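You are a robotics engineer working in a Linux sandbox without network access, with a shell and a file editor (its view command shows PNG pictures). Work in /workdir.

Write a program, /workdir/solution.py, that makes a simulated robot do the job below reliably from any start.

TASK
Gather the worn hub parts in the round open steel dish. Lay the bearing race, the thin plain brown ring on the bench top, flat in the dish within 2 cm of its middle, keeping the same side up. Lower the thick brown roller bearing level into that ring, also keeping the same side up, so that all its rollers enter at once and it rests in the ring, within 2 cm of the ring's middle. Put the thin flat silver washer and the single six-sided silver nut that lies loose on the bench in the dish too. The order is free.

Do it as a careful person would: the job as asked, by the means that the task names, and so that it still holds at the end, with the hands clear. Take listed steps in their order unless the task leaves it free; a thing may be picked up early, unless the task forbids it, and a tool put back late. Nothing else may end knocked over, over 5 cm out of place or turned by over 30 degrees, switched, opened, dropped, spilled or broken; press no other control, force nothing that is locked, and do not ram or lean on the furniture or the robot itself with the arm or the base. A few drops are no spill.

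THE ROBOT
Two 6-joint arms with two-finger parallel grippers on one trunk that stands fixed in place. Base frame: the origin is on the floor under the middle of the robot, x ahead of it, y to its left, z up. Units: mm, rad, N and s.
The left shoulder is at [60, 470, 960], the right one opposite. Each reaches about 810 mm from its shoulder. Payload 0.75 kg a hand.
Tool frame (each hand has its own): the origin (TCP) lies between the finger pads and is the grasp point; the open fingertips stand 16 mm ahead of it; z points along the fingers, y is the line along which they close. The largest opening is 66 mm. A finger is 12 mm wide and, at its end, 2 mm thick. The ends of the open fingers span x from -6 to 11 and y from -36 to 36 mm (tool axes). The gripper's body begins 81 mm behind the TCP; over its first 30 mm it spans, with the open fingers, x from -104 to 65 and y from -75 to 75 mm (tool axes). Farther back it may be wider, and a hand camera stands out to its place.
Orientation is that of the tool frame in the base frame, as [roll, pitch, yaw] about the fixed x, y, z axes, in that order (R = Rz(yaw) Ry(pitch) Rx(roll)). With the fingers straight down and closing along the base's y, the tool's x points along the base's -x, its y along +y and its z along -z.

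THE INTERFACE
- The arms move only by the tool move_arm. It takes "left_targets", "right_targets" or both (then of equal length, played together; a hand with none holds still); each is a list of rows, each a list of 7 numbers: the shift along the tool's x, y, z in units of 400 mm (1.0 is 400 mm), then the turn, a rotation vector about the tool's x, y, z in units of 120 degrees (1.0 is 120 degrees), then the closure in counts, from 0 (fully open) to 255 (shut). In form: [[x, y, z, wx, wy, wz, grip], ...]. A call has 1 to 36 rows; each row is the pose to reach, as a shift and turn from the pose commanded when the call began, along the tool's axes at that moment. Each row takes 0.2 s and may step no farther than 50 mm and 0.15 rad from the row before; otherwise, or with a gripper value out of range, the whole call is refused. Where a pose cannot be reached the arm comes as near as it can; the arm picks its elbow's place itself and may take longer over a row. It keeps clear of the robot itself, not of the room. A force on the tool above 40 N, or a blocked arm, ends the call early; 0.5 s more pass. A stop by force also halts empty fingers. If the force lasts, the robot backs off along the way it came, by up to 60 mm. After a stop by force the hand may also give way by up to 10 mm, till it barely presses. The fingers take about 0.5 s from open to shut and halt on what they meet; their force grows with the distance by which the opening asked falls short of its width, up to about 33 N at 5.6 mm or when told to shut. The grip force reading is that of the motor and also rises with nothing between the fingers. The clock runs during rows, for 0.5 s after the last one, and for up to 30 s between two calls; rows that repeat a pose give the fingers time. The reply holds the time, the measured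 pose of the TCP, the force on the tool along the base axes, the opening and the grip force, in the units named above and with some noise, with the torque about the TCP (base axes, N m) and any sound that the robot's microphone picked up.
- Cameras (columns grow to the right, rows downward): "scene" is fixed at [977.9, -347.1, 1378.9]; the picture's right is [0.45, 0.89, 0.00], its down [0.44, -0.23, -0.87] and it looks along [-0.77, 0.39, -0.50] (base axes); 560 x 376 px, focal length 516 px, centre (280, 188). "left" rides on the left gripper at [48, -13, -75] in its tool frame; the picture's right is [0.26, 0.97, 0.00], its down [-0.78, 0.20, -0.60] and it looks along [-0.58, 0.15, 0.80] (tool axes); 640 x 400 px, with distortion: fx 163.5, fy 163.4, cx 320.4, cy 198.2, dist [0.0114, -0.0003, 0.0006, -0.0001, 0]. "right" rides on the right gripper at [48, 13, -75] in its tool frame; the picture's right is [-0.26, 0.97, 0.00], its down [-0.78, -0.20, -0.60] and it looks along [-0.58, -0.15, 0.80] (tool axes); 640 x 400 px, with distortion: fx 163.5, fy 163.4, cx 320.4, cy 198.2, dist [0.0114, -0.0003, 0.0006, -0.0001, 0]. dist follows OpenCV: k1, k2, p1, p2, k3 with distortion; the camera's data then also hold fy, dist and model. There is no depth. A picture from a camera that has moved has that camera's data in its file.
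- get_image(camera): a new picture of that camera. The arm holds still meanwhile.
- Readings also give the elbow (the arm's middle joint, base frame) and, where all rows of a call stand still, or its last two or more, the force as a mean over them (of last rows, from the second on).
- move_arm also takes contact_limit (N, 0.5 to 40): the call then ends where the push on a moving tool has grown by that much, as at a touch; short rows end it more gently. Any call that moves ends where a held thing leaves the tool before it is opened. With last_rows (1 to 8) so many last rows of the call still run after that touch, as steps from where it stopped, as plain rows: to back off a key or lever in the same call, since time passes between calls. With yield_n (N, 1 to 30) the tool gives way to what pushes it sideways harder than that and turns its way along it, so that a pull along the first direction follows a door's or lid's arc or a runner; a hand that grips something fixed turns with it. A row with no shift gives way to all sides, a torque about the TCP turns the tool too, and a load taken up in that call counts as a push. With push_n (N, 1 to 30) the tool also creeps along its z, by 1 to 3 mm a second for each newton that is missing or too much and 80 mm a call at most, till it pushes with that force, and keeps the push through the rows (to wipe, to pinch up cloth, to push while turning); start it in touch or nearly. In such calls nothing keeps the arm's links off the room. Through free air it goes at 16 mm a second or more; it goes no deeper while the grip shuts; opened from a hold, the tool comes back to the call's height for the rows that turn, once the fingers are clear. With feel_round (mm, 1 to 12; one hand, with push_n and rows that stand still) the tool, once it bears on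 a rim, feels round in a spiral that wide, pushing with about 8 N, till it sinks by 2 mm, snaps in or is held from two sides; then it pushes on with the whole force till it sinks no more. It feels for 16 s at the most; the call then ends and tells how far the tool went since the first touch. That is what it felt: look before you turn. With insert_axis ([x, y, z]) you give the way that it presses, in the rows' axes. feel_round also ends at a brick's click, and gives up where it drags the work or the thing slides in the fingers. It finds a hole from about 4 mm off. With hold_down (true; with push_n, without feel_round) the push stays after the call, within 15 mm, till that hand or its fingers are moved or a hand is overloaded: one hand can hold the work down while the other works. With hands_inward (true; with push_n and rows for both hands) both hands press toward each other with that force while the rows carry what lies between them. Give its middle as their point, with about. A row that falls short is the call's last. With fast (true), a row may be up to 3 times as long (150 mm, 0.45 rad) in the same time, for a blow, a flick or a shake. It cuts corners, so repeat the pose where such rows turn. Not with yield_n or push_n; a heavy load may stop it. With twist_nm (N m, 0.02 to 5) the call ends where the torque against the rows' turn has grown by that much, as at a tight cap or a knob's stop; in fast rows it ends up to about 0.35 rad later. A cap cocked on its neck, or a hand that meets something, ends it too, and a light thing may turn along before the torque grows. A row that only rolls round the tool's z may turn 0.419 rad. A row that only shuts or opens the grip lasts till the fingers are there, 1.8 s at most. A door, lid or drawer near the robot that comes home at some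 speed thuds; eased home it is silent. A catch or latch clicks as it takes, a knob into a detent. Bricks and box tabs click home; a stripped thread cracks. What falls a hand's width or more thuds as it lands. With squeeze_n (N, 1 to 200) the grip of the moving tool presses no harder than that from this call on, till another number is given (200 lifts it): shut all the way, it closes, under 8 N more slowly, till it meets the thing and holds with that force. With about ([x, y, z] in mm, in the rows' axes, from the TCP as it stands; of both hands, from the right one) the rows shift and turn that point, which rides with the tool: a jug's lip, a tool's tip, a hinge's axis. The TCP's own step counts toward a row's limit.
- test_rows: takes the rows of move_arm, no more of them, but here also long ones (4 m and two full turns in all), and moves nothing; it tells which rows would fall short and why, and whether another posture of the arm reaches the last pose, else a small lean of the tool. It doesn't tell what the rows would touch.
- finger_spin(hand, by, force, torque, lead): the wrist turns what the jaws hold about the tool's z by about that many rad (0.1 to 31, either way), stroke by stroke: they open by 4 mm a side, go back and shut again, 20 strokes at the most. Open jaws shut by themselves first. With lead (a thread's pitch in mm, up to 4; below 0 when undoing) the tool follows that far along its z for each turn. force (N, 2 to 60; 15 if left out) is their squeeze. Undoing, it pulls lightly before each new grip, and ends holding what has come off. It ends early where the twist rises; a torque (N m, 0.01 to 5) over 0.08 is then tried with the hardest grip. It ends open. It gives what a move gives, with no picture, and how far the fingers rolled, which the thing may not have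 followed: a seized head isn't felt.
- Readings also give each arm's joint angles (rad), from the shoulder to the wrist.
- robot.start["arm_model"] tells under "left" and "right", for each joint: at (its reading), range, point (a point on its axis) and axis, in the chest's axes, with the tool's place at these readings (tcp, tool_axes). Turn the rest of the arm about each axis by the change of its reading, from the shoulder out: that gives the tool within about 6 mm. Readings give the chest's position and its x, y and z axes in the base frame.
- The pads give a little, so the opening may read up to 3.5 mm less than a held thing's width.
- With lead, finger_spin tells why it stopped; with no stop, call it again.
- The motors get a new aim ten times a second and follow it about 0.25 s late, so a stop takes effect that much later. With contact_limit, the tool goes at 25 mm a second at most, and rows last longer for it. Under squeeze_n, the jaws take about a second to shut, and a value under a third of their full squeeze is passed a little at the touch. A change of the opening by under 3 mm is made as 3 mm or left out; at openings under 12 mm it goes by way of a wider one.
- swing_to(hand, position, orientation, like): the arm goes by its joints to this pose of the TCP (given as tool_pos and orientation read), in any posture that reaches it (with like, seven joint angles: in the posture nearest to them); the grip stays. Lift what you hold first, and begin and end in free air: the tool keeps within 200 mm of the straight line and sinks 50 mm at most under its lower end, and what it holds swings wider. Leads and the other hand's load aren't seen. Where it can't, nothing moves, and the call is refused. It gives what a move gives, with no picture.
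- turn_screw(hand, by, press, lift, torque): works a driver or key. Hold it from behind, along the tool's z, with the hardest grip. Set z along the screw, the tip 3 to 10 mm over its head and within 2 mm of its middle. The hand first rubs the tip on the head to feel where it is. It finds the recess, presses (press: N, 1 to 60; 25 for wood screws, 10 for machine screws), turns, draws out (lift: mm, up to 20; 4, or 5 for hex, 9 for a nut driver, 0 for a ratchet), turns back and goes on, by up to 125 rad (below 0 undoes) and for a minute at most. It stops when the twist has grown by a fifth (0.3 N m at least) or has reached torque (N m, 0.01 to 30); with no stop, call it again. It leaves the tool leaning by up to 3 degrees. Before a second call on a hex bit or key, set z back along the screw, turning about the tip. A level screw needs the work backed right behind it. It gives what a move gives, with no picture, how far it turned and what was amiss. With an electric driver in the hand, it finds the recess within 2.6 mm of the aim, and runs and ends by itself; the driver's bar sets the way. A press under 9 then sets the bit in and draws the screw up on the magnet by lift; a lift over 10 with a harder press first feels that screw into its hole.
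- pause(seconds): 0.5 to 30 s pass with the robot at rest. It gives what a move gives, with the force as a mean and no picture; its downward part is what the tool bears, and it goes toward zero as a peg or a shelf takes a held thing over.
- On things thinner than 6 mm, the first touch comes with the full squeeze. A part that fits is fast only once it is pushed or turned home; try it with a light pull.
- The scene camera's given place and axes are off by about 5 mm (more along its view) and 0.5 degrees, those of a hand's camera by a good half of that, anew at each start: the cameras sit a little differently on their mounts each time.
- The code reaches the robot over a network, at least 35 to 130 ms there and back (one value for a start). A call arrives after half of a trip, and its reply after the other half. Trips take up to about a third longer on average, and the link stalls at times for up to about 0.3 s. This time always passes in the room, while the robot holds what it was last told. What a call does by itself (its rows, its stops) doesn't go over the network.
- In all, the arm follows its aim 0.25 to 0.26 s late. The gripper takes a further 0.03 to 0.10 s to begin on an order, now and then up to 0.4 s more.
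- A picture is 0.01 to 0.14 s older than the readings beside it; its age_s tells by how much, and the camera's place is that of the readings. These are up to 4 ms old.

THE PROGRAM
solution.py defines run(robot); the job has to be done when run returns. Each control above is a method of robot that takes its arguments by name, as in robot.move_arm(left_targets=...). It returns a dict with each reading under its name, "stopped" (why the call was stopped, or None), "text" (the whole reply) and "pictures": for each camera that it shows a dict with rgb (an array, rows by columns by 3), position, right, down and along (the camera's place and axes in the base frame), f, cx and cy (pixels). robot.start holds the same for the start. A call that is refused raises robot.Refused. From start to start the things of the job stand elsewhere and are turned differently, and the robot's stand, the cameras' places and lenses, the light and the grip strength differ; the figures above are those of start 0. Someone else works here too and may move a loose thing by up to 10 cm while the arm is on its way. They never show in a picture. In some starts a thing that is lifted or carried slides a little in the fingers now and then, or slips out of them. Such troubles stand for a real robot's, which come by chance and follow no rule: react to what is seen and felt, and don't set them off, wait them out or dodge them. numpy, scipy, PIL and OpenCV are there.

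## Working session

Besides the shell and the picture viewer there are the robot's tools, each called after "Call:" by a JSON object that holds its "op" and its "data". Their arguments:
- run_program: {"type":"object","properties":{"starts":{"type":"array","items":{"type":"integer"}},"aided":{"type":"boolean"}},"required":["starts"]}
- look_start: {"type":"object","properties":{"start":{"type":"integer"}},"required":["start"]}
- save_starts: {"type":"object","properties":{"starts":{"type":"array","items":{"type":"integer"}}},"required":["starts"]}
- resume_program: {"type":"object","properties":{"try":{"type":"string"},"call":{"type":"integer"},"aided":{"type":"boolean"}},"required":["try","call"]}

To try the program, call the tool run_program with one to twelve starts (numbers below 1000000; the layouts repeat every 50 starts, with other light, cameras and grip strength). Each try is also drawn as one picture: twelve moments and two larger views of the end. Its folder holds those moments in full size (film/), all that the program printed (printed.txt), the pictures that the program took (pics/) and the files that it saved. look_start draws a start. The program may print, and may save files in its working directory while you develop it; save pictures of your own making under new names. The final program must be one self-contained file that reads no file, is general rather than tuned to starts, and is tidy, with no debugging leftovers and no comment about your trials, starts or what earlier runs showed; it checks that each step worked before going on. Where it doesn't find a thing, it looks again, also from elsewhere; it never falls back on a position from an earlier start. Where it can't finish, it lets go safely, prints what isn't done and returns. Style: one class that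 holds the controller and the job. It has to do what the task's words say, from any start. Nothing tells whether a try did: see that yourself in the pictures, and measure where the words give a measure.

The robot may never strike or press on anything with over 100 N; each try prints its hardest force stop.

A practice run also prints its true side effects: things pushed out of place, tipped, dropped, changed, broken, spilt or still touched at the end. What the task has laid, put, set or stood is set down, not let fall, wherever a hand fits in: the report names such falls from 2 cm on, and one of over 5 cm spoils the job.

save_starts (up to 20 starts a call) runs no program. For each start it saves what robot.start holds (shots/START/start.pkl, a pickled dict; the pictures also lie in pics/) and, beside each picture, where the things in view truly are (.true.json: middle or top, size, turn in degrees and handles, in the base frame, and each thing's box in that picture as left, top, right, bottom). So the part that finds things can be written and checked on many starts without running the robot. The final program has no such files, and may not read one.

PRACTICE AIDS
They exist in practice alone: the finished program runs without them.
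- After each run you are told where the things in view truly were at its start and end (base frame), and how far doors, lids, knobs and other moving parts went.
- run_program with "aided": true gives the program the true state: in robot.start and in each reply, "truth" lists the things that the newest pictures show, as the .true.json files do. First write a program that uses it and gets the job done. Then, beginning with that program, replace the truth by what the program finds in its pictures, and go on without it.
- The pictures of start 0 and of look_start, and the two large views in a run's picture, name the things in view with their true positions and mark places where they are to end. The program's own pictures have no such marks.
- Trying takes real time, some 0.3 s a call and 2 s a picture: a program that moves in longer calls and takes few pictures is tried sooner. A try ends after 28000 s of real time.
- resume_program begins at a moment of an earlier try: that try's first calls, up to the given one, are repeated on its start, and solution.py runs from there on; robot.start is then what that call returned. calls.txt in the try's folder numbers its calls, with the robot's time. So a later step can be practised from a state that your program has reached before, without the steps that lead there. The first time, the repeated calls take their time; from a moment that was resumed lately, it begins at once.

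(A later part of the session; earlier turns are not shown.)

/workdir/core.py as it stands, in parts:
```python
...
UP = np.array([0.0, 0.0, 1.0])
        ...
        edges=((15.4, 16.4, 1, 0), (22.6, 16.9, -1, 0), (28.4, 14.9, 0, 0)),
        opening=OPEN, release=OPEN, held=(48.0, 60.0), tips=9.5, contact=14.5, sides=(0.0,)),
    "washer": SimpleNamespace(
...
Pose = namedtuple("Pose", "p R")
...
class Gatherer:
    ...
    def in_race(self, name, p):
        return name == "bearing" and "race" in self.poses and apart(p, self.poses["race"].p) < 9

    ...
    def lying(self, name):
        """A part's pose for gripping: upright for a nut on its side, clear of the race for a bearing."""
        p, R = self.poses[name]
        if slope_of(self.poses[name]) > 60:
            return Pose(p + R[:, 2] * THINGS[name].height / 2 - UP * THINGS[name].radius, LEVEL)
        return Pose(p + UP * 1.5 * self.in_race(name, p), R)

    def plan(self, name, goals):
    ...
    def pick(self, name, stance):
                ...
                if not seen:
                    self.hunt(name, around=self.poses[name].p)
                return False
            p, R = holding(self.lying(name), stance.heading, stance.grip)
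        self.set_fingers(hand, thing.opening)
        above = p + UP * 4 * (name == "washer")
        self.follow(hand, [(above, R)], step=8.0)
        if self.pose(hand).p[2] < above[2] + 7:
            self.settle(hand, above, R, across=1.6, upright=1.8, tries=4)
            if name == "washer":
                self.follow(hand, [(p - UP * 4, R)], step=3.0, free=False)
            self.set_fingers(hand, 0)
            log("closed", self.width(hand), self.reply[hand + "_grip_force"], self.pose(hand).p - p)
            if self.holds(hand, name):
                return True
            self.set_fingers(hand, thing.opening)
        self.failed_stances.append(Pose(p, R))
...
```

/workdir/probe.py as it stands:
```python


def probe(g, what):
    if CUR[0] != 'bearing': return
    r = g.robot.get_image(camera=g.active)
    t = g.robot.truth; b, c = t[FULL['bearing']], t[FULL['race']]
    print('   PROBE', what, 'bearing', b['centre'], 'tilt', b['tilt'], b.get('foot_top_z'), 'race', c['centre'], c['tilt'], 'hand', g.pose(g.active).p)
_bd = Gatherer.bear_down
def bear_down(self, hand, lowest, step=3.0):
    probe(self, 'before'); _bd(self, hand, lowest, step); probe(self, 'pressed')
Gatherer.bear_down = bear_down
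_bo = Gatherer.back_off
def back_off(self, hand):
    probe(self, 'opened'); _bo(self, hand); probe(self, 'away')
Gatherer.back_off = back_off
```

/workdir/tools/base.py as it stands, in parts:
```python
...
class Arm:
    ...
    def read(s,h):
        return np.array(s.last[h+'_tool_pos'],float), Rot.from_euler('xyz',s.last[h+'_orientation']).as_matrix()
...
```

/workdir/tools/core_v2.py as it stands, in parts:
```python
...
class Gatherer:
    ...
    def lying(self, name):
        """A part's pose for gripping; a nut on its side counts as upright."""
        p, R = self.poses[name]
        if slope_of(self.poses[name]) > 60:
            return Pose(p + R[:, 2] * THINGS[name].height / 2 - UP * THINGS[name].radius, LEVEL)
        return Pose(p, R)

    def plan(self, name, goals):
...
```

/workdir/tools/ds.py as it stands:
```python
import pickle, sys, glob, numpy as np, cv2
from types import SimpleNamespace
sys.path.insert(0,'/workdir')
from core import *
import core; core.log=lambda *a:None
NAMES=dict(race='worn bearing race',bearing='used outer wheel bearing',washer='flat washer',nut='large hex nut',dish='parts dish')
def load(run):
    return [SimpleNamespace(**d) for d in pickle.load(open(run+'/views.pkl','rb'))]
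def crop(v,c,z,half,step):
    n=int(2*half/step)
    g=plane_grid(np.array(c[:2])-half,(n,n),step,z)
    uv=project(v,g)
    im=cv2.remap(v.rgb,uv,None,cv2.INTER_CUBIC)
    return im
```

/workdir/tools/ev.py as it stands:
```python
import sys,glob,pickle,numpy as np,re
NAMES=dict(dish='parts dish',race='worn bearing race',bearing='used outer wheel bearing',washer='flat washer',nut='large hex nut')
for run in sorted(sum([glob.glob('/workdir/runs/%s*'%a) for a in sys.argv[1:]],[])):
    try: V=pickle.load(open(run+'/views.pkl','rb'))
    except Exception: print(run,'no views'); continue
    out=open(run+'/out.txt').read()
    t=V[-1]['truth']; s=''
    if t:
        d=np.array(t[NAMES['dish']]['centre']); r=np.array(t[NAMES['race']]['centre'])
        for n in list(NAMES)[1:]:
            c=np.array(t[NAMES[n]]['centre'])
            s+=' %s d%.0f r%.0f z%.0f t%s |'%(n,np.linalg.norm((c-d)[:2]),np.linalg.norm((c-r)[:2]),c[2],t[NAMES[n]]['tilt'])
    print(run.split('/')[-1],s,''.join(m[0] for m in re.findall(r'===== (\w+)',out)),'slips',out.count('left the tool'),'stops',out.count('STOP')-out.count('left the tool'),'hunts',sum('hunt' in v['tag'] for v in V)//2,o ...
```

Call:
{"op": "run_program", "data": {"starts": [104,109,116], "aided": true}}

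```text
start 104: the program ran to its end; ended at 175 s after 103 calls; force stops 0; side effects: none; picture: runs/023_start104/film.png
truly, at the start (base frame, mm): worn bearing race middle [500.0, 160.0, 907.0], turned -90.0 degrees; dish top [583.0, 12.0, 914.0], turned 116.0 degrees; used outer wheel bearing middle [532.0, -249.0, 908.0], turned -83.0 degrees; flat washer middle [386.0, 111.0, 901.0], turned -29.0 degrees; parts dish middle [583.0, 12.0, 921.0], turned 116.0 degrees; large hex nut middle [420.0, -50.0, 905.0], turned -90.0 degrees
truly, at the end (base frame, mm): worn bearing race middle [580.0, 1.0, 921.0], turned -36.0 degrees; dish top [580.0, 12.0, 914.0], turned 112.0 degrees; used outer wheel bearing middle [581.0, 1.0, 927.0], turned -26.0 degrees; flat washer middle [552.0, 44.0, 915.0], turned -31.0 degrees; parts dish middle [580.0, 12.0, 921.0], turned 112.0 degrees; large hex nut middle [618.0, 35.0, 919.0], turned -19.0 degrees; hand ratchet middle [600.0, 368.0, 910.0], turned -90.0 degrees; short socket middle [654.0, -466.0, 917.0], turned -107.0 degrees; short socket middle [649.0, -486.0, 917.0], turned -131.0 degrees; short socket middle [643.0, -506.0, 917.0], turned -111.0 degrees; short socket middle [660.0, -445.0, 917.0], turned -139.0 degrees; short socket middle [668.0, -424.0, 918.0], turned -35.0 degrees; short socket middle [675.0, -400.0, 918.0], turned -109.0 degrees; short socket middle [683.0, -374.0, 918.0], turned -105.0 degrees; short socket middle [691.0, -346.0, 918.0], turned -103.0 degrees; socket tray middle [704.0, -368.0, 919.0], turned -105.0 degrees
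truly, parts that move: universal joint head turns from -28 (shut) to 28 (open) degrees: 13 at the start, 13 to 13 on the way, 13 at the end; cordless ratchet trigger slides from 0 (shut) to 4 (open) mm: -0 at the start, -0 to -0 on the way, -0 at the end; hand ratchet reverse lever turns from -30 (shut) to 30 (open) degrees: -30 at the start, -30 to -30 on the way, -30 at the end; hand ratchet drive square turns from 0 (shut) to 360 (open) degrees: -0 at the start, -0 to -0 on the way, -0 at the end
All parts are in the dish.

start 109: the program ran to its end; ended at 170 s after 103 calls; force stops 0; side effects: none; picture: runs/023_start109/film.png
truly, at the start (base frame, mm): worn bearing race middle [472.0, -30.0, 907.0], turned -123.0 degrees; dish top [426.0, -183.0, 914.0], turned 177.0 degrees; used outer wheel bearing middle [444.0, -315.0, 908.0], turned -64.0 degrees; flat washer middle [268.0, -96.0, 901.0], turned -47.0 degrees; parts dish middle [426.0, -183.0, 921.0], turned 177.0 degrees; large hex nut middle [320.0, -200.0, 905.0], turned -90.0 degrees; red shop rag middle [380.0, 529.0, 903.0], its own corners [[261.0, 644.0, 901.0], [266.0, 417.0, 901.0], [499.0, 418.0, 901.0], [500.0, 644.0, 901.0]], 97% lying open; grease brush middle [349.0, 363.0, 904.0], turned -89.0 degrees; hub dust cap middle [560.0, 530.0, 920.0], turned -90.0 degrees; short socket middle [591.0, -496.0, 918.0], turned -103.0 degrees; short socket middle [583.0, -524.0, 918.0], turned -105.0 degrees; short socket middle [574.0, -550.0, 918.0], turned -109.0 degrees; short socket middle [568.0, -574.0, 918.0], turned -35.0 degrees; short socket middle [560.0, -595.0, 917.0], turned -139.0 degrees; socket tray middle [604.0, -518.0, 919.0], turned -105.0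 degrees; deep socket middle [636.0, -488.0, 935.0], turned -83.0 degrees
truly, at the end (base frame, mm): worn bearing race middle [427.0, -174.0, 921.0], turned -128.0 degrees; dish top [426.0, -183.0, 914.0], turned 176.0 degrees; used outer wheel bearing middle [427.0, -173.0, 927.0], turned -67.0 degrees; parts dish middle [426.0, -183.0, 921.0], turned 176.0 degrees; large hex nut middle [474.0, -170.0, 919.0], turned -105.0 degrees; grease brush middle [349.0, 363.0, 904.0], turned -89.0 degrees; red shop rag middle [380.0, 529.0, 903.0], its own corners [[261.0, 644.0, 901.0], [266.0, 417.0, 901.0], [499.0, 418.0, 901.0], [500.0, 644.0, 901.0]], 97% lying open; hand ratchet drive square middle [500.0, 310.0, 921.0], turned to -0.0 degrees (shut 0.0, open 360.0); hand ratchet reverse lever middle [496.0, 281.0, 919.0], turned to -30.0 degrees (shut -30.0, open 30.0); hand ratchet middle [500.0, 218.0, 910.0], turned -90.0 degrees; hub dust cap middle [560.0, 530.0, 920.0], turned -90.0 degrees; short socket middle [591.0, -496.0, 918.0], turned -103.0 degrees; short socket middle [583.0, -524.0, 918.0], turned -105.0 degrees; short socket middle [574.0, -550.0, 918.0], turned -109.0 degrees; short socket middle [568.0, -574.0, 918.0], turned -35.0 degrees; cordless ratchet drive square middle [630.0, 350.0, 931.0], turned to 0.0 degrees (shut 0.0, open 360.0)
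truly, parts that move: cordless ratchet drive square turns from 0 (shut) to 360 (open) degrees: 0 at the start, 0 to 0 on the way, 0 at the end; hand ratchet drive square turns from 0 (shut) to 360 (open) degrees: -0 at the start, -0 to -0 on the way, -0 at the end; hand ratchet reverse lever turns from -30 (shut) to 30 (open) degrees: -30 at the start, -30 to -30 on the way, -30 at the end; cordless ratchet trigger slides from 0 (shut) to 4 (open) mm: -0 at the start, -0 to -0 on the way, -0 at the end; cordless ratchet reverse lever turns from -30 (shut) to 30 (open) degrees: -30 at the start, -30 to -30 on the way, -30 at the end
All parts are in the dish.

start 116: the program ran to its end; ended at 176 s after 104 calls; force stops 0; side effects: none; picture: runs/023_start116/film.png
truly, at the start (base frame, mm): worn bearing race middle [484.0, 259.0, 907.0], turned 130.0 degrees; dish top [524.0, 51.0, 914.0], turned -95.0 degrees; used outer wheel bearing middle [461.0, -169.0, 908.0], turned 45.0 degrees; flat washer middle [400.0, 174.0, 901.0], turned -172.0 degrees; parts dish middle [524.0, 51.0, 921.0], turned -95.0 degrees; large hex nut middle [420.0, 50.0, 905.0], turned -90.0 degrees
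truly, at the end (base frame, mm): worn bearing race middle [527.0, 55.0, 921.0], turned 99.0 degrees; dish top [524.0, 51.0, 914.0], turned -94.0 degrees; used outer wheel bearing middle [527.0, 56.0, 926.0], turned 97.0 degrees; flat washer middle [558.0, 17.0, 915.0], turned -176.0 degrees; parts dish middle [524.0, 51.0, 921.0], turned -94.0 degrees; large hex nut middle [573.0, 50.0, 919.0], turned -99.0 degrees; grease brush middle [449.0, 613.0, 904.0], turned -89.0 degrees; hand ratchet middle [600.0, 468.0, 910.0], turned -90.0 degrees; hand ratchet drive square middle [600.0, 560.0, 921.0], turned to -0.0 degrees (shut 0.0, open 360.0); short socket middle [643.0, -406.0, 917.0], turned -111.0 degrees; short socket middle [649.0, -386.0, 917.0], turned -131.0 degrees; short socket middle [654.0, -366.0, 917.0], turned -107.0 degrees; short socket middle [660.0, -345.0, 917.0], turned -139.0 degrees; short socket middle [668.0, -324.0, 918.0], turned -35.0 degrees; short socket middle [674.0, -300.0, 918.0], turned -109.0 degrees; short socket middle [683.0, -274.0, 918.0], turned -105.0 degrees
truly, parts that move: cordless ratchet trigger slides from 0 (shut) to 4 (open) mm: -0 at the start, -0 to -0 on the way, -0 at the end; hand ratchet reverse lever turns from -30 (shut) to 30 (open) degrees: -30 at the start, -30 to -30 on the way, -30 at the end; hand ratchet drive square turns from 0 (shut) to 360 (open) degrees: -0 at the start, -0 to -0 on the way, -0 at the end; universal joint head turns from -28 (shut) to 28 (open) degrees: 13 at the start, 13 to 13 on the way, 13 at the end; cordless ratchet reverse lever turns from -30 (shut) to 30 (open) degrees: -30 at the start, -30 to -30 on the way, -30 at the end
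All parts are in the dish.
```

```bash
cd /workdir && python3 tools/ev.py 023; for r in runs/023*; do echo $r; awk '/=====/{cur=$2} cur=="bearing"' $r/out.txt | grep -E "PROBE|before|down |grip|closed|plan|find race 7" | tr -s ' ' | cut -c1-150; done
```

```text
023_start104  race d11 r0 z921 t0 | bearing d11 r1 z927 t3 | washer d43 r51 z915 t0 | nut d44 r51 z919 t0 | wnrb slips 0 stops 0 hunts 0 All parts are in the dish.
023_start109  race d9 r0 z921 t0 | bearing d10 r1 z927 t4 | washer d46 r55 z915 t0 | nut d50 r47 z919 t0 | wwnrb slips 0 stops 0 hunts 0 All parts are in the dish.
023_start116  race d5 r0 z921 t0 | bearing d6 r1 z926 t3 | washer d48 r49 z915 t0 | nut d49 r46 z919 t0 | wnrrb slips 0 stops 0 hunts 0 All parts are in the dish.
runs/023_start104
 plan bearing 6.90 ('right', array([45., 45.]), '2.4 4.5')
 closed 55.40 29.00 [-0.9 0.5 -1.2]
 grip bearing 0.63 [-0.7 -0.3 2.2] [-0.8 -1. -0. ]
 find race 7 0.73 [577.7 0.1 914. ] 0.00
 grip bearing 0.69 [-0.2 0.2 -0.2] [0.8 1.4 0. ]
 find race 7 0.47 [577.8 -0.2 914. ] 0.00
 before [1.1 0.2 3.6]
 PROBE before bearing [580.0, 2.0, 930.0] tilt 1 [921.0, 939.0] race [579.0, 2.0, 921.0] 0 hand [576.4 -2.1 945.3]
 PROBE pressed bearing [581.0, 3.0, 930.0] tilt 2 [920.0, 939.0] race [580.0, 2.0, 921.0] 0 hand [577.1 -1.7 945.5]
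 down [1.8 0.6 3.8]
 PROBE opened bearing [580.0, 2.0, 927.0] tilt 3 [916.0, 937.0] race [580.0, 2.0, 921.0] 0 hand [577.3 -2.1 942.2]
 PROBE away bearing [581.0, 1.0, 927.0] tilt 3 [916.0, 937.0] race [580.0, 1.0, 921.0] 0 hand [ 545.9 -32.1 1033.5]
 find race 7 0.54 [580.7 0.5 914. ] 0.00
runs/023_start109
 plan bearing 0.62 ('right', array([6., 6.]), '0.5 0.2')
 closed 55.50 33.10 [ 0.5 -0.9 -2.4]
 grip bearing 0.78 [ 0.2 -0.1 2.4] [-0.5 -0.7 0. ]
 find race 7 0.78 [ 424.5 -172.3 914. ] 0.00
 grip bearing 0.79 [-0.5 0.1 0.5] [-0.1 0.5 -0. ]
 find race 7 0.65 [ 424.4 -172.3 914. ] 0.00
 before [1.3 0.4 4.5]
 PROBE before bearing [425.0, -172.0, 930.0] tilt 1 [920.0, 939.0] race [424.0, -172.0, 921.0] 0 hand [ 427.7 -170.6 944.8]
 PROBE pressed bearing [425.0, -171.0, 929.0] tilt 1 [920.0, 939.0] race [424.0, -172.0, 921.0] 0 hand [ 428.5 -170.6 944.8]
 down [2.1 0.4 4.5]
 PROBE opened bearing [427.0, -173.0, 927.0] tilt 4 [916.0, 938.0] race [427.0, -174.0, 921.0] 0 hand [ 428.3 -168.9 944.8]
 PROBE away bearing [427.0, -173.0, 927.0] tilt 4 [916.0, 938.0] race [427.0, -174.0, 921.0] 0 hand [ 424.3 -173.3 1053.4]
 find race 7 0.75 [ 428.5 -173.4 914. ] 0.00
runs/023_start116
 plan bearing 5.20 ('right', array([45., 45.]), '2.4 2.8')
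 closed 55.70 33.10 [ 0.6 1.2 -0.3]
 grip bearing 0.62 [-2.4 -0.2 1.4] [-0.6 0.4 -0. ]
 find race 7 0.74 [524.4 52.2 914. ] 0.00
 grip bearing 0.66 [ 0.1 0. -0.1] [0. 0.2 0. ]
 find race 7 0.46 [525.5 52.7 914. ] 0.00
 before [1.5 1.5 4.1]
 PROBE before bearing [527.0, 56.0, 929.0] tilt 2 [919.0, 938.0] race [526.0, 55.0, 921.0] 0 hand [525.8 52.8 946.4]
 PROBE pressed bearing [527.0, 56.0, 928.0] tilt 2 [919.0, 938.0] race [527.0, 56.0, 921.0] 0 hand [526.3 53.2 946.3]
 down [2. 1.9 4. ]
 PROBE opened bearing [527.0, 56.0, 926.0] tilt 3 [916.0, 937.0] race [527.0, 55.0, 921.0] 0 hand [525.4 52. 938.3]
 PROBE away bearing [527.0, 56.0, 926.0] tilt 3 [916.0, 937.0] race [527.0, 55.0, 921.0] 0 hand [ 498. 18.5 1033.1]
 find race 7 0.47 [528.9 55.8 914. ] 0.00
```

```bash
cd /workdir && python3 - <<'E'
import glob,re,numpy as np
np.set_printoptions(precision=1,suppress=True,linewidth=200)
for part in ('bearing','race'):
  rows=[];slips=0;n=0
  for f in sorted(glob.glob('/workdir/runs/01[2-8]_*/out.txt')+glob.glob('/workdir/runs/02*/out.txt')):
    cur='';c=None
    for l in open(f):
        if '=====' in l: cur=l.split()[1]; c=None
        if cur!=part: continue
        if l.strip().startswith('closed') and '[' in l: c=np.array(re.search(r'\[(.*?)\]',l).group(1).split(),float); n+=1
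        if 'left the tool' in l: slips+=1
        if 'grip '+part in l and c is not None:
            g=[np.array(x.split(),float) for x in re.findall(r'\[(.*?)\]',l)]
            rows.append((c[2],g[0][2],c[2]+g[0][2],g[0][0],g[1][1])); c=None
  r=np.array(rows); print(part,n,'grips',slips,'slips'); print(' closed z',r[:,0].mean(),r[:,0].std()); print(' resid',np.sort(r[:,2])); print(' pitch',np.sort(r[:,4]))
E
grep -h "left the tool" runs/0[12]*/out.txt | sed 's/.*stopped in row \([0-9]*\).*/\1/' | sort -n | uniq -c | tr '\n' ' '
```

```text
bearing 70 grips 11 slips
 closed z -0.04642857142857145 1.1872784433488281
 resid [-1.6 -1.6 -1.3 -1.  -0.8 -0.7 -0.4 -0.4 -0.3 -0.3 -0.3 -0.1 -0.1  0.   0.   0.   0.1  0.1  0.2  0.3  0.3  0.3  0.4  0.4  0.4  0.5  0.5  0.5  0.6  0.7  0.7  0.7  0.8  0.8  0.9  0.9  0.9  0.9  1.
  1.   1.   1.   1.   1.1  1.1  1.1  1.2  1.2  1.3  1.3  1.4  1.7  1.8  1.8  6.9  8.1]
 pitch [-1.1 -1.  -1.  -1.  -1.  -1.  -0.9 -0.9 -0.9 -0.9 -0.8 -0.8 -0.8 -0.7 -0.7 -0.7 -0.7 -0.6 -0.6 -0.5 -0.5 -0.5 -0.5 -0.5 -0.4 -0.4 -0.3 -0.2 -0.2 -0.2  0.   0.   0.   0.   0.   0.1  0.1  0.1  0.1
  0.2  0.2  0.2  0.2  0.3  0.4  0.4  0.4  0.4  0.5  0.7  1.   1.   1.1  2.4  2.6  7.9]
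race 57 grips 5 slips
 closed z -0.16458333333333333 1.417669681692068
 resid [-5.9 -3.6 -3.2 -3.1 -2.7 -2.4 -2.2 -2.2 -2.1 -2.1 -1.9 -1.8 -1.7 -1.6 -1.6 -1.5 -1.5 -1.5 -1.4 -1.4 -1.4 -1.3 -1.2 -1.2 -1.2 -1.2 -1.1 -0.9 -0.8 -0.8 -0.8 -0.7 -0.5 -0.5 -0.4 -0.2 -0.2 -0.1  0.
  0.3  0.3  0.6  0.7  0.7  0.9  1.2  1.3  1.5]
 pitch [-5.7 -1.7 -1.1 -0.7 -0.5 -0.5  0.   0.   0.   0.1  0.1  0.1  0.2  0.2  0.5  0.5  0.5  0.5  0.5  0.6  0.6  0.6  0.7  0.8  0.8  0.8  0.8  0.8  0.8  0.9  0.9  0.9  0.9  0.9  1.   1.   1.   1.   1.1
  1.2  1.3  1.4  1.5  2.   3.1  4.4  5.5  7.3]
      2 3       2 4       4 5       7 6       4 7       3 8       1 10       1 12       3 14       1 17       2 18 
```

```bash
cd /workdir && python3 - <<'E'
s=open('core.py').read()
def rep(a,b):
    global s
    assert s.count(a)==1,(a,s.count(a)); s=s.replace(a,b)
rep("held=(48.0, 60.0), tips=9.5,","held=(48.0, 60.0), tips=11.5,")
rep('''        """A part's pose for gripping: upright for a nut on its side, clear of the race for a bearing."""
''','''        """A part's pose for gripping, which is upright also for a nut on its side."""
''')
rep("        return Pose(p + UP * 1.5 * self.in_race(name, p), R)\n","        return Pose(p, R)\n")
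rep("across=1.6, upright=1.8, tries=4)","across=1.6, upright=1.3 if name == \"bearing\" else 1.8)")
open('core.py','w').write(s)
E
cat core.py devlog.py probe.py > solution.py; python3 -c "import solution"; cd tools; python3 pl.py | tail -32 | cut -c1-150
```

```text
offset [ 8.  8.  8.  8.  8.  8.  8.  8.  8.  8.  8.  8.  8.  8.  8.  8.  8.  8.
 10. 10. 10. 10. 10. 10. 10. 10. 10. 10. 10. 10.] 
gap [ 5.  5.  5.  5.  6.  6.  7.  7.  7.  7.  7.  7.  7.  7.  7.  7.  7.  8.
  8.  8.  8.  8.  8.  8.  8.  8.  8.  8.  8. 10.]
```

Call:
{"op": "run_program", "data": {"starts": [104,109,116,124,105], "aided": true}}

```text
start 104: the program ran to its end; ended at 177 s after 108 calls; force stops 0; side effects: none; picture: runs/024_start104/film.png
truly, at the start (base frame, mm): worn bearing race middle [500.0, 160.0, 907.0], turned -90.0 degrees; dish top [583.0, 12.0, 914.0], turned 116.0 degrees; used outer wheel bearing middle [532.0, -249.0, 908.0], turned -83.0 degrees; flat washer middle [386.0, 111.0, 901.0], turned -29.0 degrees; parts dish middle [583.0, 12.0, 921.0], turned 116.0 degrees; large hex nut middle [420.0, -50.0, 905.0], turned -90.0 degrees
truly, at the end (base frame, mm): worn bearing race middle [581.0, 6.0, 921.0], turned -32.0 degrees; dish top [583.0, 12.0, 914.0], turned 116.0 degrees; used outer wheel bearing middle [581.0, 6.0, 926.0], turned -26.0 degrees; flat washer middle [553.0, 43.0, 915.0], turned -26.0 degrees; parts dish middle [583.0, 12.0, 921.0], turned 116.0 degrees; large hex nut middle [619.0, 33.0, 919.0], turned -17.0 degrees; hand ratchet middle [600.0, 368.0, 910.0], turned -90.0 degrees; short socket middle [654.0, -466.0, 917.0], turned -107.0 degrees; short socket middle [649.0, -486.0, 917.0], turned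 -131.0 degrees; short socket middle [643.0, -506.0, 917.0], turned -111.0 degrees; short socket middle [660.0, -445.0, 917.0], turned -139.0 degrees; short socket middle [668.0, -424.0, 918.0], turned -35.0 degrees; short socket middle [675.0, -400.0, 918.0], turned -109.0 degrees; short socket middle [683.0, -374.0, 918.0], turned -105.0 degrees; short socket middle [691.0, -346.0, 918.0], turned -103.0 degrees; socket tray middle [704.0, -368.0, 919.0], turned -105.0 degrees
truly, parts that move: universal joint head turns from -28 (shut) to 28 (open) degrees: 13 at the start, 13 to 13 on the way, 13 at the end; cordless ratchet trigger slides from 0 (shut) to 4 (open) mm: -0 at the start, -0 to -0 on the way, -0 at the end; hand ratchet reverse lever turns from -30 (shut) to 30 (open) degrees: -30 at the start, -30 to -30 on the way, -30 at the end; hand ratchet drive square turns from 0 (shut) to 360 (open) degrees: -0 at the start, -0 to -0 on the way, -0 at the end
All parts are in the dish.

start 109: the program ran to its end; ended at 194 s after 119 calls; force stops 0; side effects: none; picture: runs/024_start109/film.png
truly, at the start (base frame, mm): worn bearing race middle [472.0, -30.0, 907.0], turned -123.0 degrees; dish top [426.0, -183.0, 914.0], turned 177.0 degrees; used outer wheel bearing middle [444.0, -315.0, 908.0], turned -64.0 degrees; flat washer middle [268.0, -96.0, 901.0], turned -47.0 degrees; parts dish middle [426.0, -183.0, 921.0], turned 177.0 degrees; large hex nut middle [320.0, -200.0, 905.0], turned -90.0 degrees; red shop rag middle [380.0, 529.0, 903.0], its own corners [[261.0, 644.0, 901.0], [266.0, 417.0, 901.0], [499.0, 418.0, 901.0], [500.0, 644.0, 901.0]], 97% lying open; grease brush middle [349.0, 363.0, 904.0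], turned -89.0 degrees; hub dust cap middle [560.0, 530.0, 920.0], turned -90.0 degrees; short socket middle [591.0, -496.0, 918.0], turned -103.0 degrees; short socket middle [583.0, -524.0, 918.0], turned -105.0 degrees; short socket middle [574.0, -550.0, 918.0], turned -109.0 degrees; short socket middle [568.0, -574.0, 918.0], turned -35.0 degrees; short socket middle [560.0, -595.0, 917.0], turned -139.0 degrees; socket tray middle [604.0, -518.0, 919.0], turned -105.0 degrees; deep socket middle [636.0, -488.0, 935.0], turned -83.0 degrees
truly, at the end (base frame, mm): worn bearing race middle [422.0, -174.0, 921.0], turned -91.0 degrees; dish top [426.0, -183.0, 914.0], turned 177.0 degrees; used outer wheel bearing middle [422.0, -174.0, 927.0], turned -47.0 degrees; parts dish middle [426.0, -183.0, 921.0], turned 177.0 degrees; large hex nut middle [474.0, -170.0, 919.0], turned -105.0 degrees; grease brush middle [349.0, 363.0, 904.0], turned -89.0 degrees; red shop rag middle [380.0, 529.0, 903.0], its own corners [[261.0, 644.0, 901.0], [266.0, 417.0, 901.0], [499.0, 418.0, 901.0], [500.0, 644.0, 901.0]], 97% lying open; hand ratchet drive square middle [500.0, 310.0, 921.0], turned to -0.0 degrees (shut 0.0, open 360.0); hand ratchet reverse lever middle [496.0, 281.0, 919.0], turned to -30.0 degrees (shut -30.0, open 30.0); hand ratchet middle [500.0, 218.0, 910.0], turned -90.0 degrees; hub dust cap middle [560.0, 530.0, 920.0], turned -90.0 degrees; short socket middle [591.0, -496.0, 918.0], turned -103.0 degrees; short socket middle [583.0, -524.0, 918.0], turned -105.0 degrees; short socket middle [574.0, -550.0, 918.0], turned -109.0 degrees; short socket middle [568.0, -574.0, 918.0], turned -35.0 degrees; cordless ratchet drive square middle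 [630.0, 350.0, 931.0], turned to 0.0 degrees (shut 0.0, open 360.0)
truly, parts that move: cordless ratchet drive square turns from 0 (shut) to 360 (open) degrees: 0 at the start, 0 to 0 on the way, 0 at the end; hand ratchet drive square turns from 0 (shut) to 360 (open) degrees: -0 at the start, -0 to -0 on the way, -0 at the end; hand ratchet reverse lever turns from -30 (shut) to 30 (open) degrees: -30 at the start, -30 to -30 on the way, -30 at the end; cordless ratchet trigger slides from 0 (shut) to 4 (open) mm: -0 at the start, -0 to -0 on the way, -0 at the end; cordless ratchet reverse lever turns from -30 (shut) to 30 (open) degrees: -30 at the start, -30 to -30 on the way, -30 at the end
All parts are in the dish.

start 116: the program ran to its end; ended at 161 s after 99 calls; force stops 0; side effects: none; picture: runs/024_start116/film.png
truly, at the start (base frame, mm): worn bearing race middle [484.0, 259.0, 907.0], turned 130.0 degrees; dish top [524.0, 51.0, 914.0], turned -95.0 degrees; used outer wheel bearing middle [461.0, -169.0, 908.0], turned 45.0 degrees; flat washer middle [400.0, 174.0, 901.0], turned -172.0 degrees; parts dish middle [524.0, 51.0, 921.0], turned -95.0 degrees; large hex nut middle [420.0, 50.0, 905.0], turned -90.0 degrees
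truly, at the end (base frame, mm): worn bearing race middle [523.0, 57.0, 921.0], turned 121.0 degrees; dish top [524.0, 51.0, 914.0], turned -95.0 degrees; used outer wheel bearing middle [524.0, 57.0, 927.0], turned 97.0 degrees; flat washer middle [559.0, 18.0, 915.0], turned -175.0 degrees; parts dish middle [524.0, 51.0, 921.0], turned -95.0 degrees; large hex nut middle [527.0, 4.0, 919.0], turned -145.0 degrees; grease brush middle [449.0, 613.0, 904.0], turned -89.0 degrees; hand ratchet middle [600.0, 468.0, 910.0], turned -90.0 degrees; hand ratchet drive square middle [600.0, 560.0, 921.0], turned to -0.0 degrees (shut 0.0, open 360.0); short socket middle [643.0, -406.0, 917.0], turned -111.0 degrees; short socket middle [649.0, -386.0, 917.0], turned -131.0 degrees; short socket middle [654.0, -366.0, 917.0], turned -107.0 degrees; short socket middle [660.0, -345.0, 917.0], turned -139.0 degrees; short socket middle [668.0, -324.0, 918.0], turned -35.0 degrees; short socket middle [674.0, -300.0, 918.0], turned -109.0 degrees; short socket middle [683.0, -274.0, 918.0], turned -105.0 degrees
truly, parts that move: cordless ratchet trigger slides from 0 (shut) to 4 (open) mm: -0 at the start, -0 to -0 on the way, -0 at the end; hand ratchet reverse lever turns from -30 (shut) to 30 (open) degrees: -30 at the start, -30 to -30 on the way, -30 at the end; hand ratchet drive square turns from 0 (shut) to 360 (open) degrees: -0 at the start, -0 to -0 on the way, -0 at the end; cordless ratchet reverse lever turns from -30 (shut) to 30 (open) degrees: -30 at the start, -30 to -30 on the way, -30 at the end
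All parts are in the dish.

start 124: the program ran to its end; ended at 167 s after 99 calls; force stops 0; side effects: none; picture: runs/024_start124/film.png
truly, at the start (base frame, mm): worn bearing race middle [336.0, 118.0, 907.0], turned -88.0 degrees; dish top [489.0, 64.0, 914.0], turned -91.0 degrees; used outer wheel bearing middle [473.0, -174.0, 908.0], turned 58.0 degrees; flat washer middle [355.0, 188.0, 901.0], turned 30.0 degrees; parts dish middle [489.0, 64.0, 921.0], turned -91.0 degrees; large hex nut middle [370.0, 0.0, 905.0], turned -90.0 degrees; hand ratchet middle [550.0, 418.0, 910.0], turned -90.0 degrees
truly, at the end (base frame, mm): worn bearing race middle [495.0, 58.0, 921.0], turned -82.0 degrees; dish top [489.0, 65.0, 914.0], turned -91.0 degrees; used outer wheel bearing middle [495.0, 58.0, 927.0], turned 132.0 degrees; flat washer middle [459.0, 97.0, 915.0], turned 31.0 degrees; parts dish middle [489.0, 65.0, 921.0], turned -91.0 degrees; large hex nut middle [538.0, 64.0, 919.0], turned -1.0 degrees; grease brush middle [398.0, 563.0, 904.0], turned -89.0 degrees; hand ratchet middle [550.0, 418.0, 910.0], turned -90.0 degrees; short socket middle [593.0, -456.0, 917.0], turned -111.0 degrees; short socket middle [599.0, -436.0, 917.0], turned -131.0 degrees; short socket middle [604.0, -416.0, 917.0], turned -107.0 degrees; short socket middle [610.0, -395.0, 917.0], turned -139.0 degrees; short socket middle [618.0, -374.0, 918.0], turned -35.0 degrees; short socket middle [625.0, -350.0, 918.0], turned -109.0 degrees; short socket middle [633.0, -324.0, 918.0], turned -105.0 degrees; short socket middle [641.0, -296.0, 918.0], turned -103.0 degrees
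truly, parts that move: cordless ratchet trigger slides from 0 (shut) to 4 (open) mm: -0 at the start, -0 to -0 on the way, -0 at the end; hand ratchet reverse lever turns from -30 (shut) to 30 (open) degrees: -30 at the start, -30 to -30 on the way, -30 at the end; hand ratchet drive square turns from 0 (shut) to 360 (open) degrees: -0 at the start, -0 to -0 on the way, -0 at the end
All parts are in the dish.

start 105: the program ran to its end; ended at 215 s after 141 calls; force stops 0; side effects: none; picture: runs/024_start105/film.png
truly, at the start (base frame, mm): worn bearing race middle [468.0, 108.0, 907.0], turned -122.0 degrees; dish top [457.0, -48.0, 914.0], turned 83.0 degrees; used outer wheel bearing middle [355.0, -248.0, 908.0], turned 155.0 degrees; flat washer middle [316.0, 82.0, 901.0], turned 87.0 degrees; parts dish middle [457.0, -48.0, 921.0], turned 83.0 degrees; large hex nut middle [320.0, -100.0, 905.0], turned -90.0 degrees; hand ratchet middle [500.0, 318.0, 910.0], turned -90.0 degrees; short socket middle [591.0, -396.0, 918.0], turned -103.0 degrees; short socket middle [583.0, -424.0, 918.0], turned -105.0 degrees; battery pack middle [630.0, 199.0, 921.0], turned 97.0 degrees; deep socket middle [658.0, -321.0, 935.0], turned 95.0 degrees; deep socket middle [664.0, -300.0, 935.0], turned 15.0 degrees; deep socket middle [669.0, -280.0, 935.0], turned 45.0 degrees; deep socket middle [652.0, -342.0, 935.0], turned 25.0 degrees; short socket middle [575.0, -450.0, 918.0], turned -109.0 degrees; deep socket middle [644.0, -364.0, 935.0], turned 65.0 degrees
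truly, at the end (base frame, mm): worn bearing race middle [462.0, -42.0, 921.0], turned -178.0 degrees; dish top [455.0, -50.0, 914.0], turned 84.0 degrees; used outer wheel bearing middle [462.0, -42.0, 927.0], turned 164.0 degrees; flat washer middle [422.0, -81.0, 915.0], turned 80.0 degrees; parts dish middle [455.0, -50.0, 921.0], turned 84.0 degrees; large hex nut middle [456.0, -93.0, 919.0], turned -61.0 degrees; short socket middle [568.0, -474.0, 918.0], turned -35.0 degrees; short socket middle [560.0, -495.0, 917.0], turned -139.0 degrees; short socket middle [575.0, -450.0, 918.0], turned -109.0 degrees; short socket middle [554.0, -516.0, 917.0], turned -107.0 degrees; short socket middle [583.0, -424.0, 918.0], turned -105.0 degrees; short socket middle [591.0, -396.0, 918.0], turned -103.0 degrees; socket tray middle [604.0, -418.0, 919.0], turned -105.0 degrees; deep socket middle [619.0, -442.0, 935.0], turned -85.0 degrees; deep socket middle [628.0, -415.0, 935.0], turned -113.0 degrees; deep socket middle [636.0, -388.0, 935.0], turned -83.0 degrees
truly, parts that move: universal joint head turns from -28 (shut) to 28 (open) degrees: 13 at the start, 13 to 13 on the way, 13 at the end; cordless ratchet trigger slides from 0 (shut) to 4 (open) mm: -0 at the start, -0 to -0 on the way, -0 at the end; hand ratchet drive square turns from 0 (shut) to 360 (open) degrees: -0 at the start, -0 to -0 on the way, -0 at the end; hand ratchet reverse lever turns from -30 (shut) to 30 (open) degrees: -30 at the start, -30 to -30 on the way, -30 at the end; cordless ratchet reverse lever turns from -30 (shut) to 30 (open) degrees: -30 at the start, -30 to -30 on the way, -30 at the end; cordless ratchet drive square turns from 0 (shut) to 360 (open) degrees: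 0 at the start, 0 to 0 on the way, 0 at the end
All parts are in the dish.
```

```bash
cd /workdir && python3 tools/ev.py 024; for r in runs/024*; do echo $r; awk '/=====/{cur=$2} cur=="bearing"' $r/out.txt | grep -E "PROBE (be|aw)|down |grip|closed|plan|STOP" | tr -s ' ' | cut -c1-100; done
```

```text
024_start104  race d6 r0 z921 t0 | bearing d6 r0 z926 t1 | washer d43 r46 z915 t0 | nut d42 r47 z919 t0 | wnrrb slips 0 stops 0 hunts 0 All parts are in the dish.
024_start105  race d11 r0 z921 t0 | bearing d11 r0 z927 t1 | washer d45 r56 z915 t0 | nut d43 r51 z919 t0 | wnrbbb slips 2 stops 0 hunts 2 All parts are in the dish.
024_start109  race d10 r0 z921 t0 | bearing d10 r0 z927 t2 | washer d46 r54 z915 t0 | nut d50 r52 z919 t0 | wwnrrb slips 1 stops 0 hunts 1 All parts are in the dish.
024_start116  race d6 r0 z921 t0 | bearing d6 r1 z927 t2 | washer d48 r53 z915 t0 | nut d47 r53 z919 t0 | wnrb slips 0 stops 0 hunts 0 All parts are in the dish.
024_start124  race d9 r0 z921 t0 | bearing d9 r0 z927 t2 | washer d44 r53 z915 t0 | nut d49 r43 z919 t0 | wnrb slips 0 stops 0 hunts 0 All parts are in the dish.
runs/024_start104
 plan bearing 5.05 ('right', array([45., 45.]), '2.4 2.6')
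 closed 55.40 29.30 [-0.8 -0.4 0.9]
 grip bearing 0.72 [-0.9 -0.1 0. ] [-0.5 -0.3 -0. ]
 grip bearing 0.77 [ 0.2 -0. -0.1] [0.2 0.6 0. ]
 PROBE before bearing [580.0, 5.0, 926.0] tilt 0 [918.0, 935.0] race [580.0, 5.0, 921.0] 0 hand [576
 down [1.2 1.8 0.6]
 PROBE away bearing [581.0, 6.0, 926.0] tilt 1 [918.0, 935.0] race [581.0, 6.0, 921.0] 0 hand [ 545.
runs/024_start105
 plan bearing 1.05 ('right', array([20., 20.]), '0.5 0.5')
 closed 55.00 33.30 [-0.1 1. 1.1]
 STOP 87 move_arm stopped in row 5 (right hand): the held thing left the tool; the commanded pose is
 PROBE away bearing [355.0, -246.0, 908.0] tilt 0 [900.0, 917.0] race [463.0, -47.0, 921.0] 0 hand [
 plan bearing 1.05 ('right', array([20., 20.]), '0.5 0.5')
 closed 55.00 32.90 [ 0. 0.3 -0.9]
 STOP 104 move_arm stopped in row 6 (right hand): the held thing left the tool; the commanded pose i
 PROBE away bearing [357.0, -230.0, 908.0] tilt 0 [900.0, 917.0] race [463.0, -47.0, 921.0] 0 hand [
 plan bearing 1.05 ('right', array([20., 20.]), '0.5 0.5')
 closed 55.20 33.60 [ 0.4 -0.7 -1.2]
 grip bearing 0.76 [0.2 0.8 0.2] [ 2.5 0.7 -0. ]
 grip bearing 0.82 [ 0.3 -0.1 0.1] [ 0.3 -1.4 0. ]
 PROBE before bearing [463.0, -46.0, 927.0] tilt 1 [918.0, 936.0] race [463.0, -46.0, 921.0] 0 hand 
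 down [0.9 0.9 1.4]
 PROBE away bearing [462.0, -42.0, 927.0] tilt 1 [918.0, 935.0] race [462.0, -42.0, 921.0] 0 hand [ 
runs/024_start109
 plan bearing 0.38 ('right', array([6., 6.]), '0.2 0.2')
 closed 55.90 33.00 [-1.2 -0.1 -1.5]
 grip bearing 0.76 [ 1.3 -0.1 1.9] [-0.5 -0.6 0. ]
 grip bearing 0.76 [-0.4 -0.1 0.3] [-0.5 1.6 -0. ]
 PROBE before bearing [421.0, -173.0, 927.0] tilt 1 [918.0, 937.0] race [421.0, -174.0, 921.0] 0 han
 down [1.5 0.1 2. ]
 PROBE away bearing [422.0, -174.0, 927.0] tilt 2 [917.0, 936.0] race [422.0, -174.0, 921.0] 0 hand 
runs/024_start116
 plan bearing 5.07 ('right', array([45., 45.]), '2.4 2.7')
 closed 55.70 33.30 [ 0.2 -0.4 -0.4]
 grip bearing 0.67 [-2.7 -0.1 1.9] [-0.2 0.6 0. ]
 grip bearing 0.69 [0. 0. 0.] [0. 0. 0.]
 PROBE before bearing [523.0, 56.0, 927.0] tilt 1 [918.0, 936.0] race [522.0, 55.0, 921.0] 0 hand [5
 down [2.2 1. 2.2]
 PROBE away bearing [524.0, 57.0, 927.0] tilt 2 [917.0, 936.0] race [523.0, 57.0, 921.0] 0 hand [ 49
runs/024_start124
 plan bearing 4.24 ('right', array([45., 45.]), '2.4 1.8')
 closed 55.20 28.10 [ 0.4 -1.1 -0.5]
 grip bearing 0.69 [-2.8 -0. 1.5] [0.1 0.8 0. ]
 grip bearing 0.67 [-0.3 0. 0. ] [0. 0.2 0. ]
 PROBE before bearing [495.0, 58.0, 927.0] tilt 1 [917.0, 936.0] race [495.0, 57.0, 921.0] 0 hand [4
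 down [1.4 1.8 1.6]
 PROBE away bearing [495.0, 58.0, 927.0] tilt 2 [917.0, 936.0] race [495.0, 58.0, 921.0] 0 hand [ 47
```

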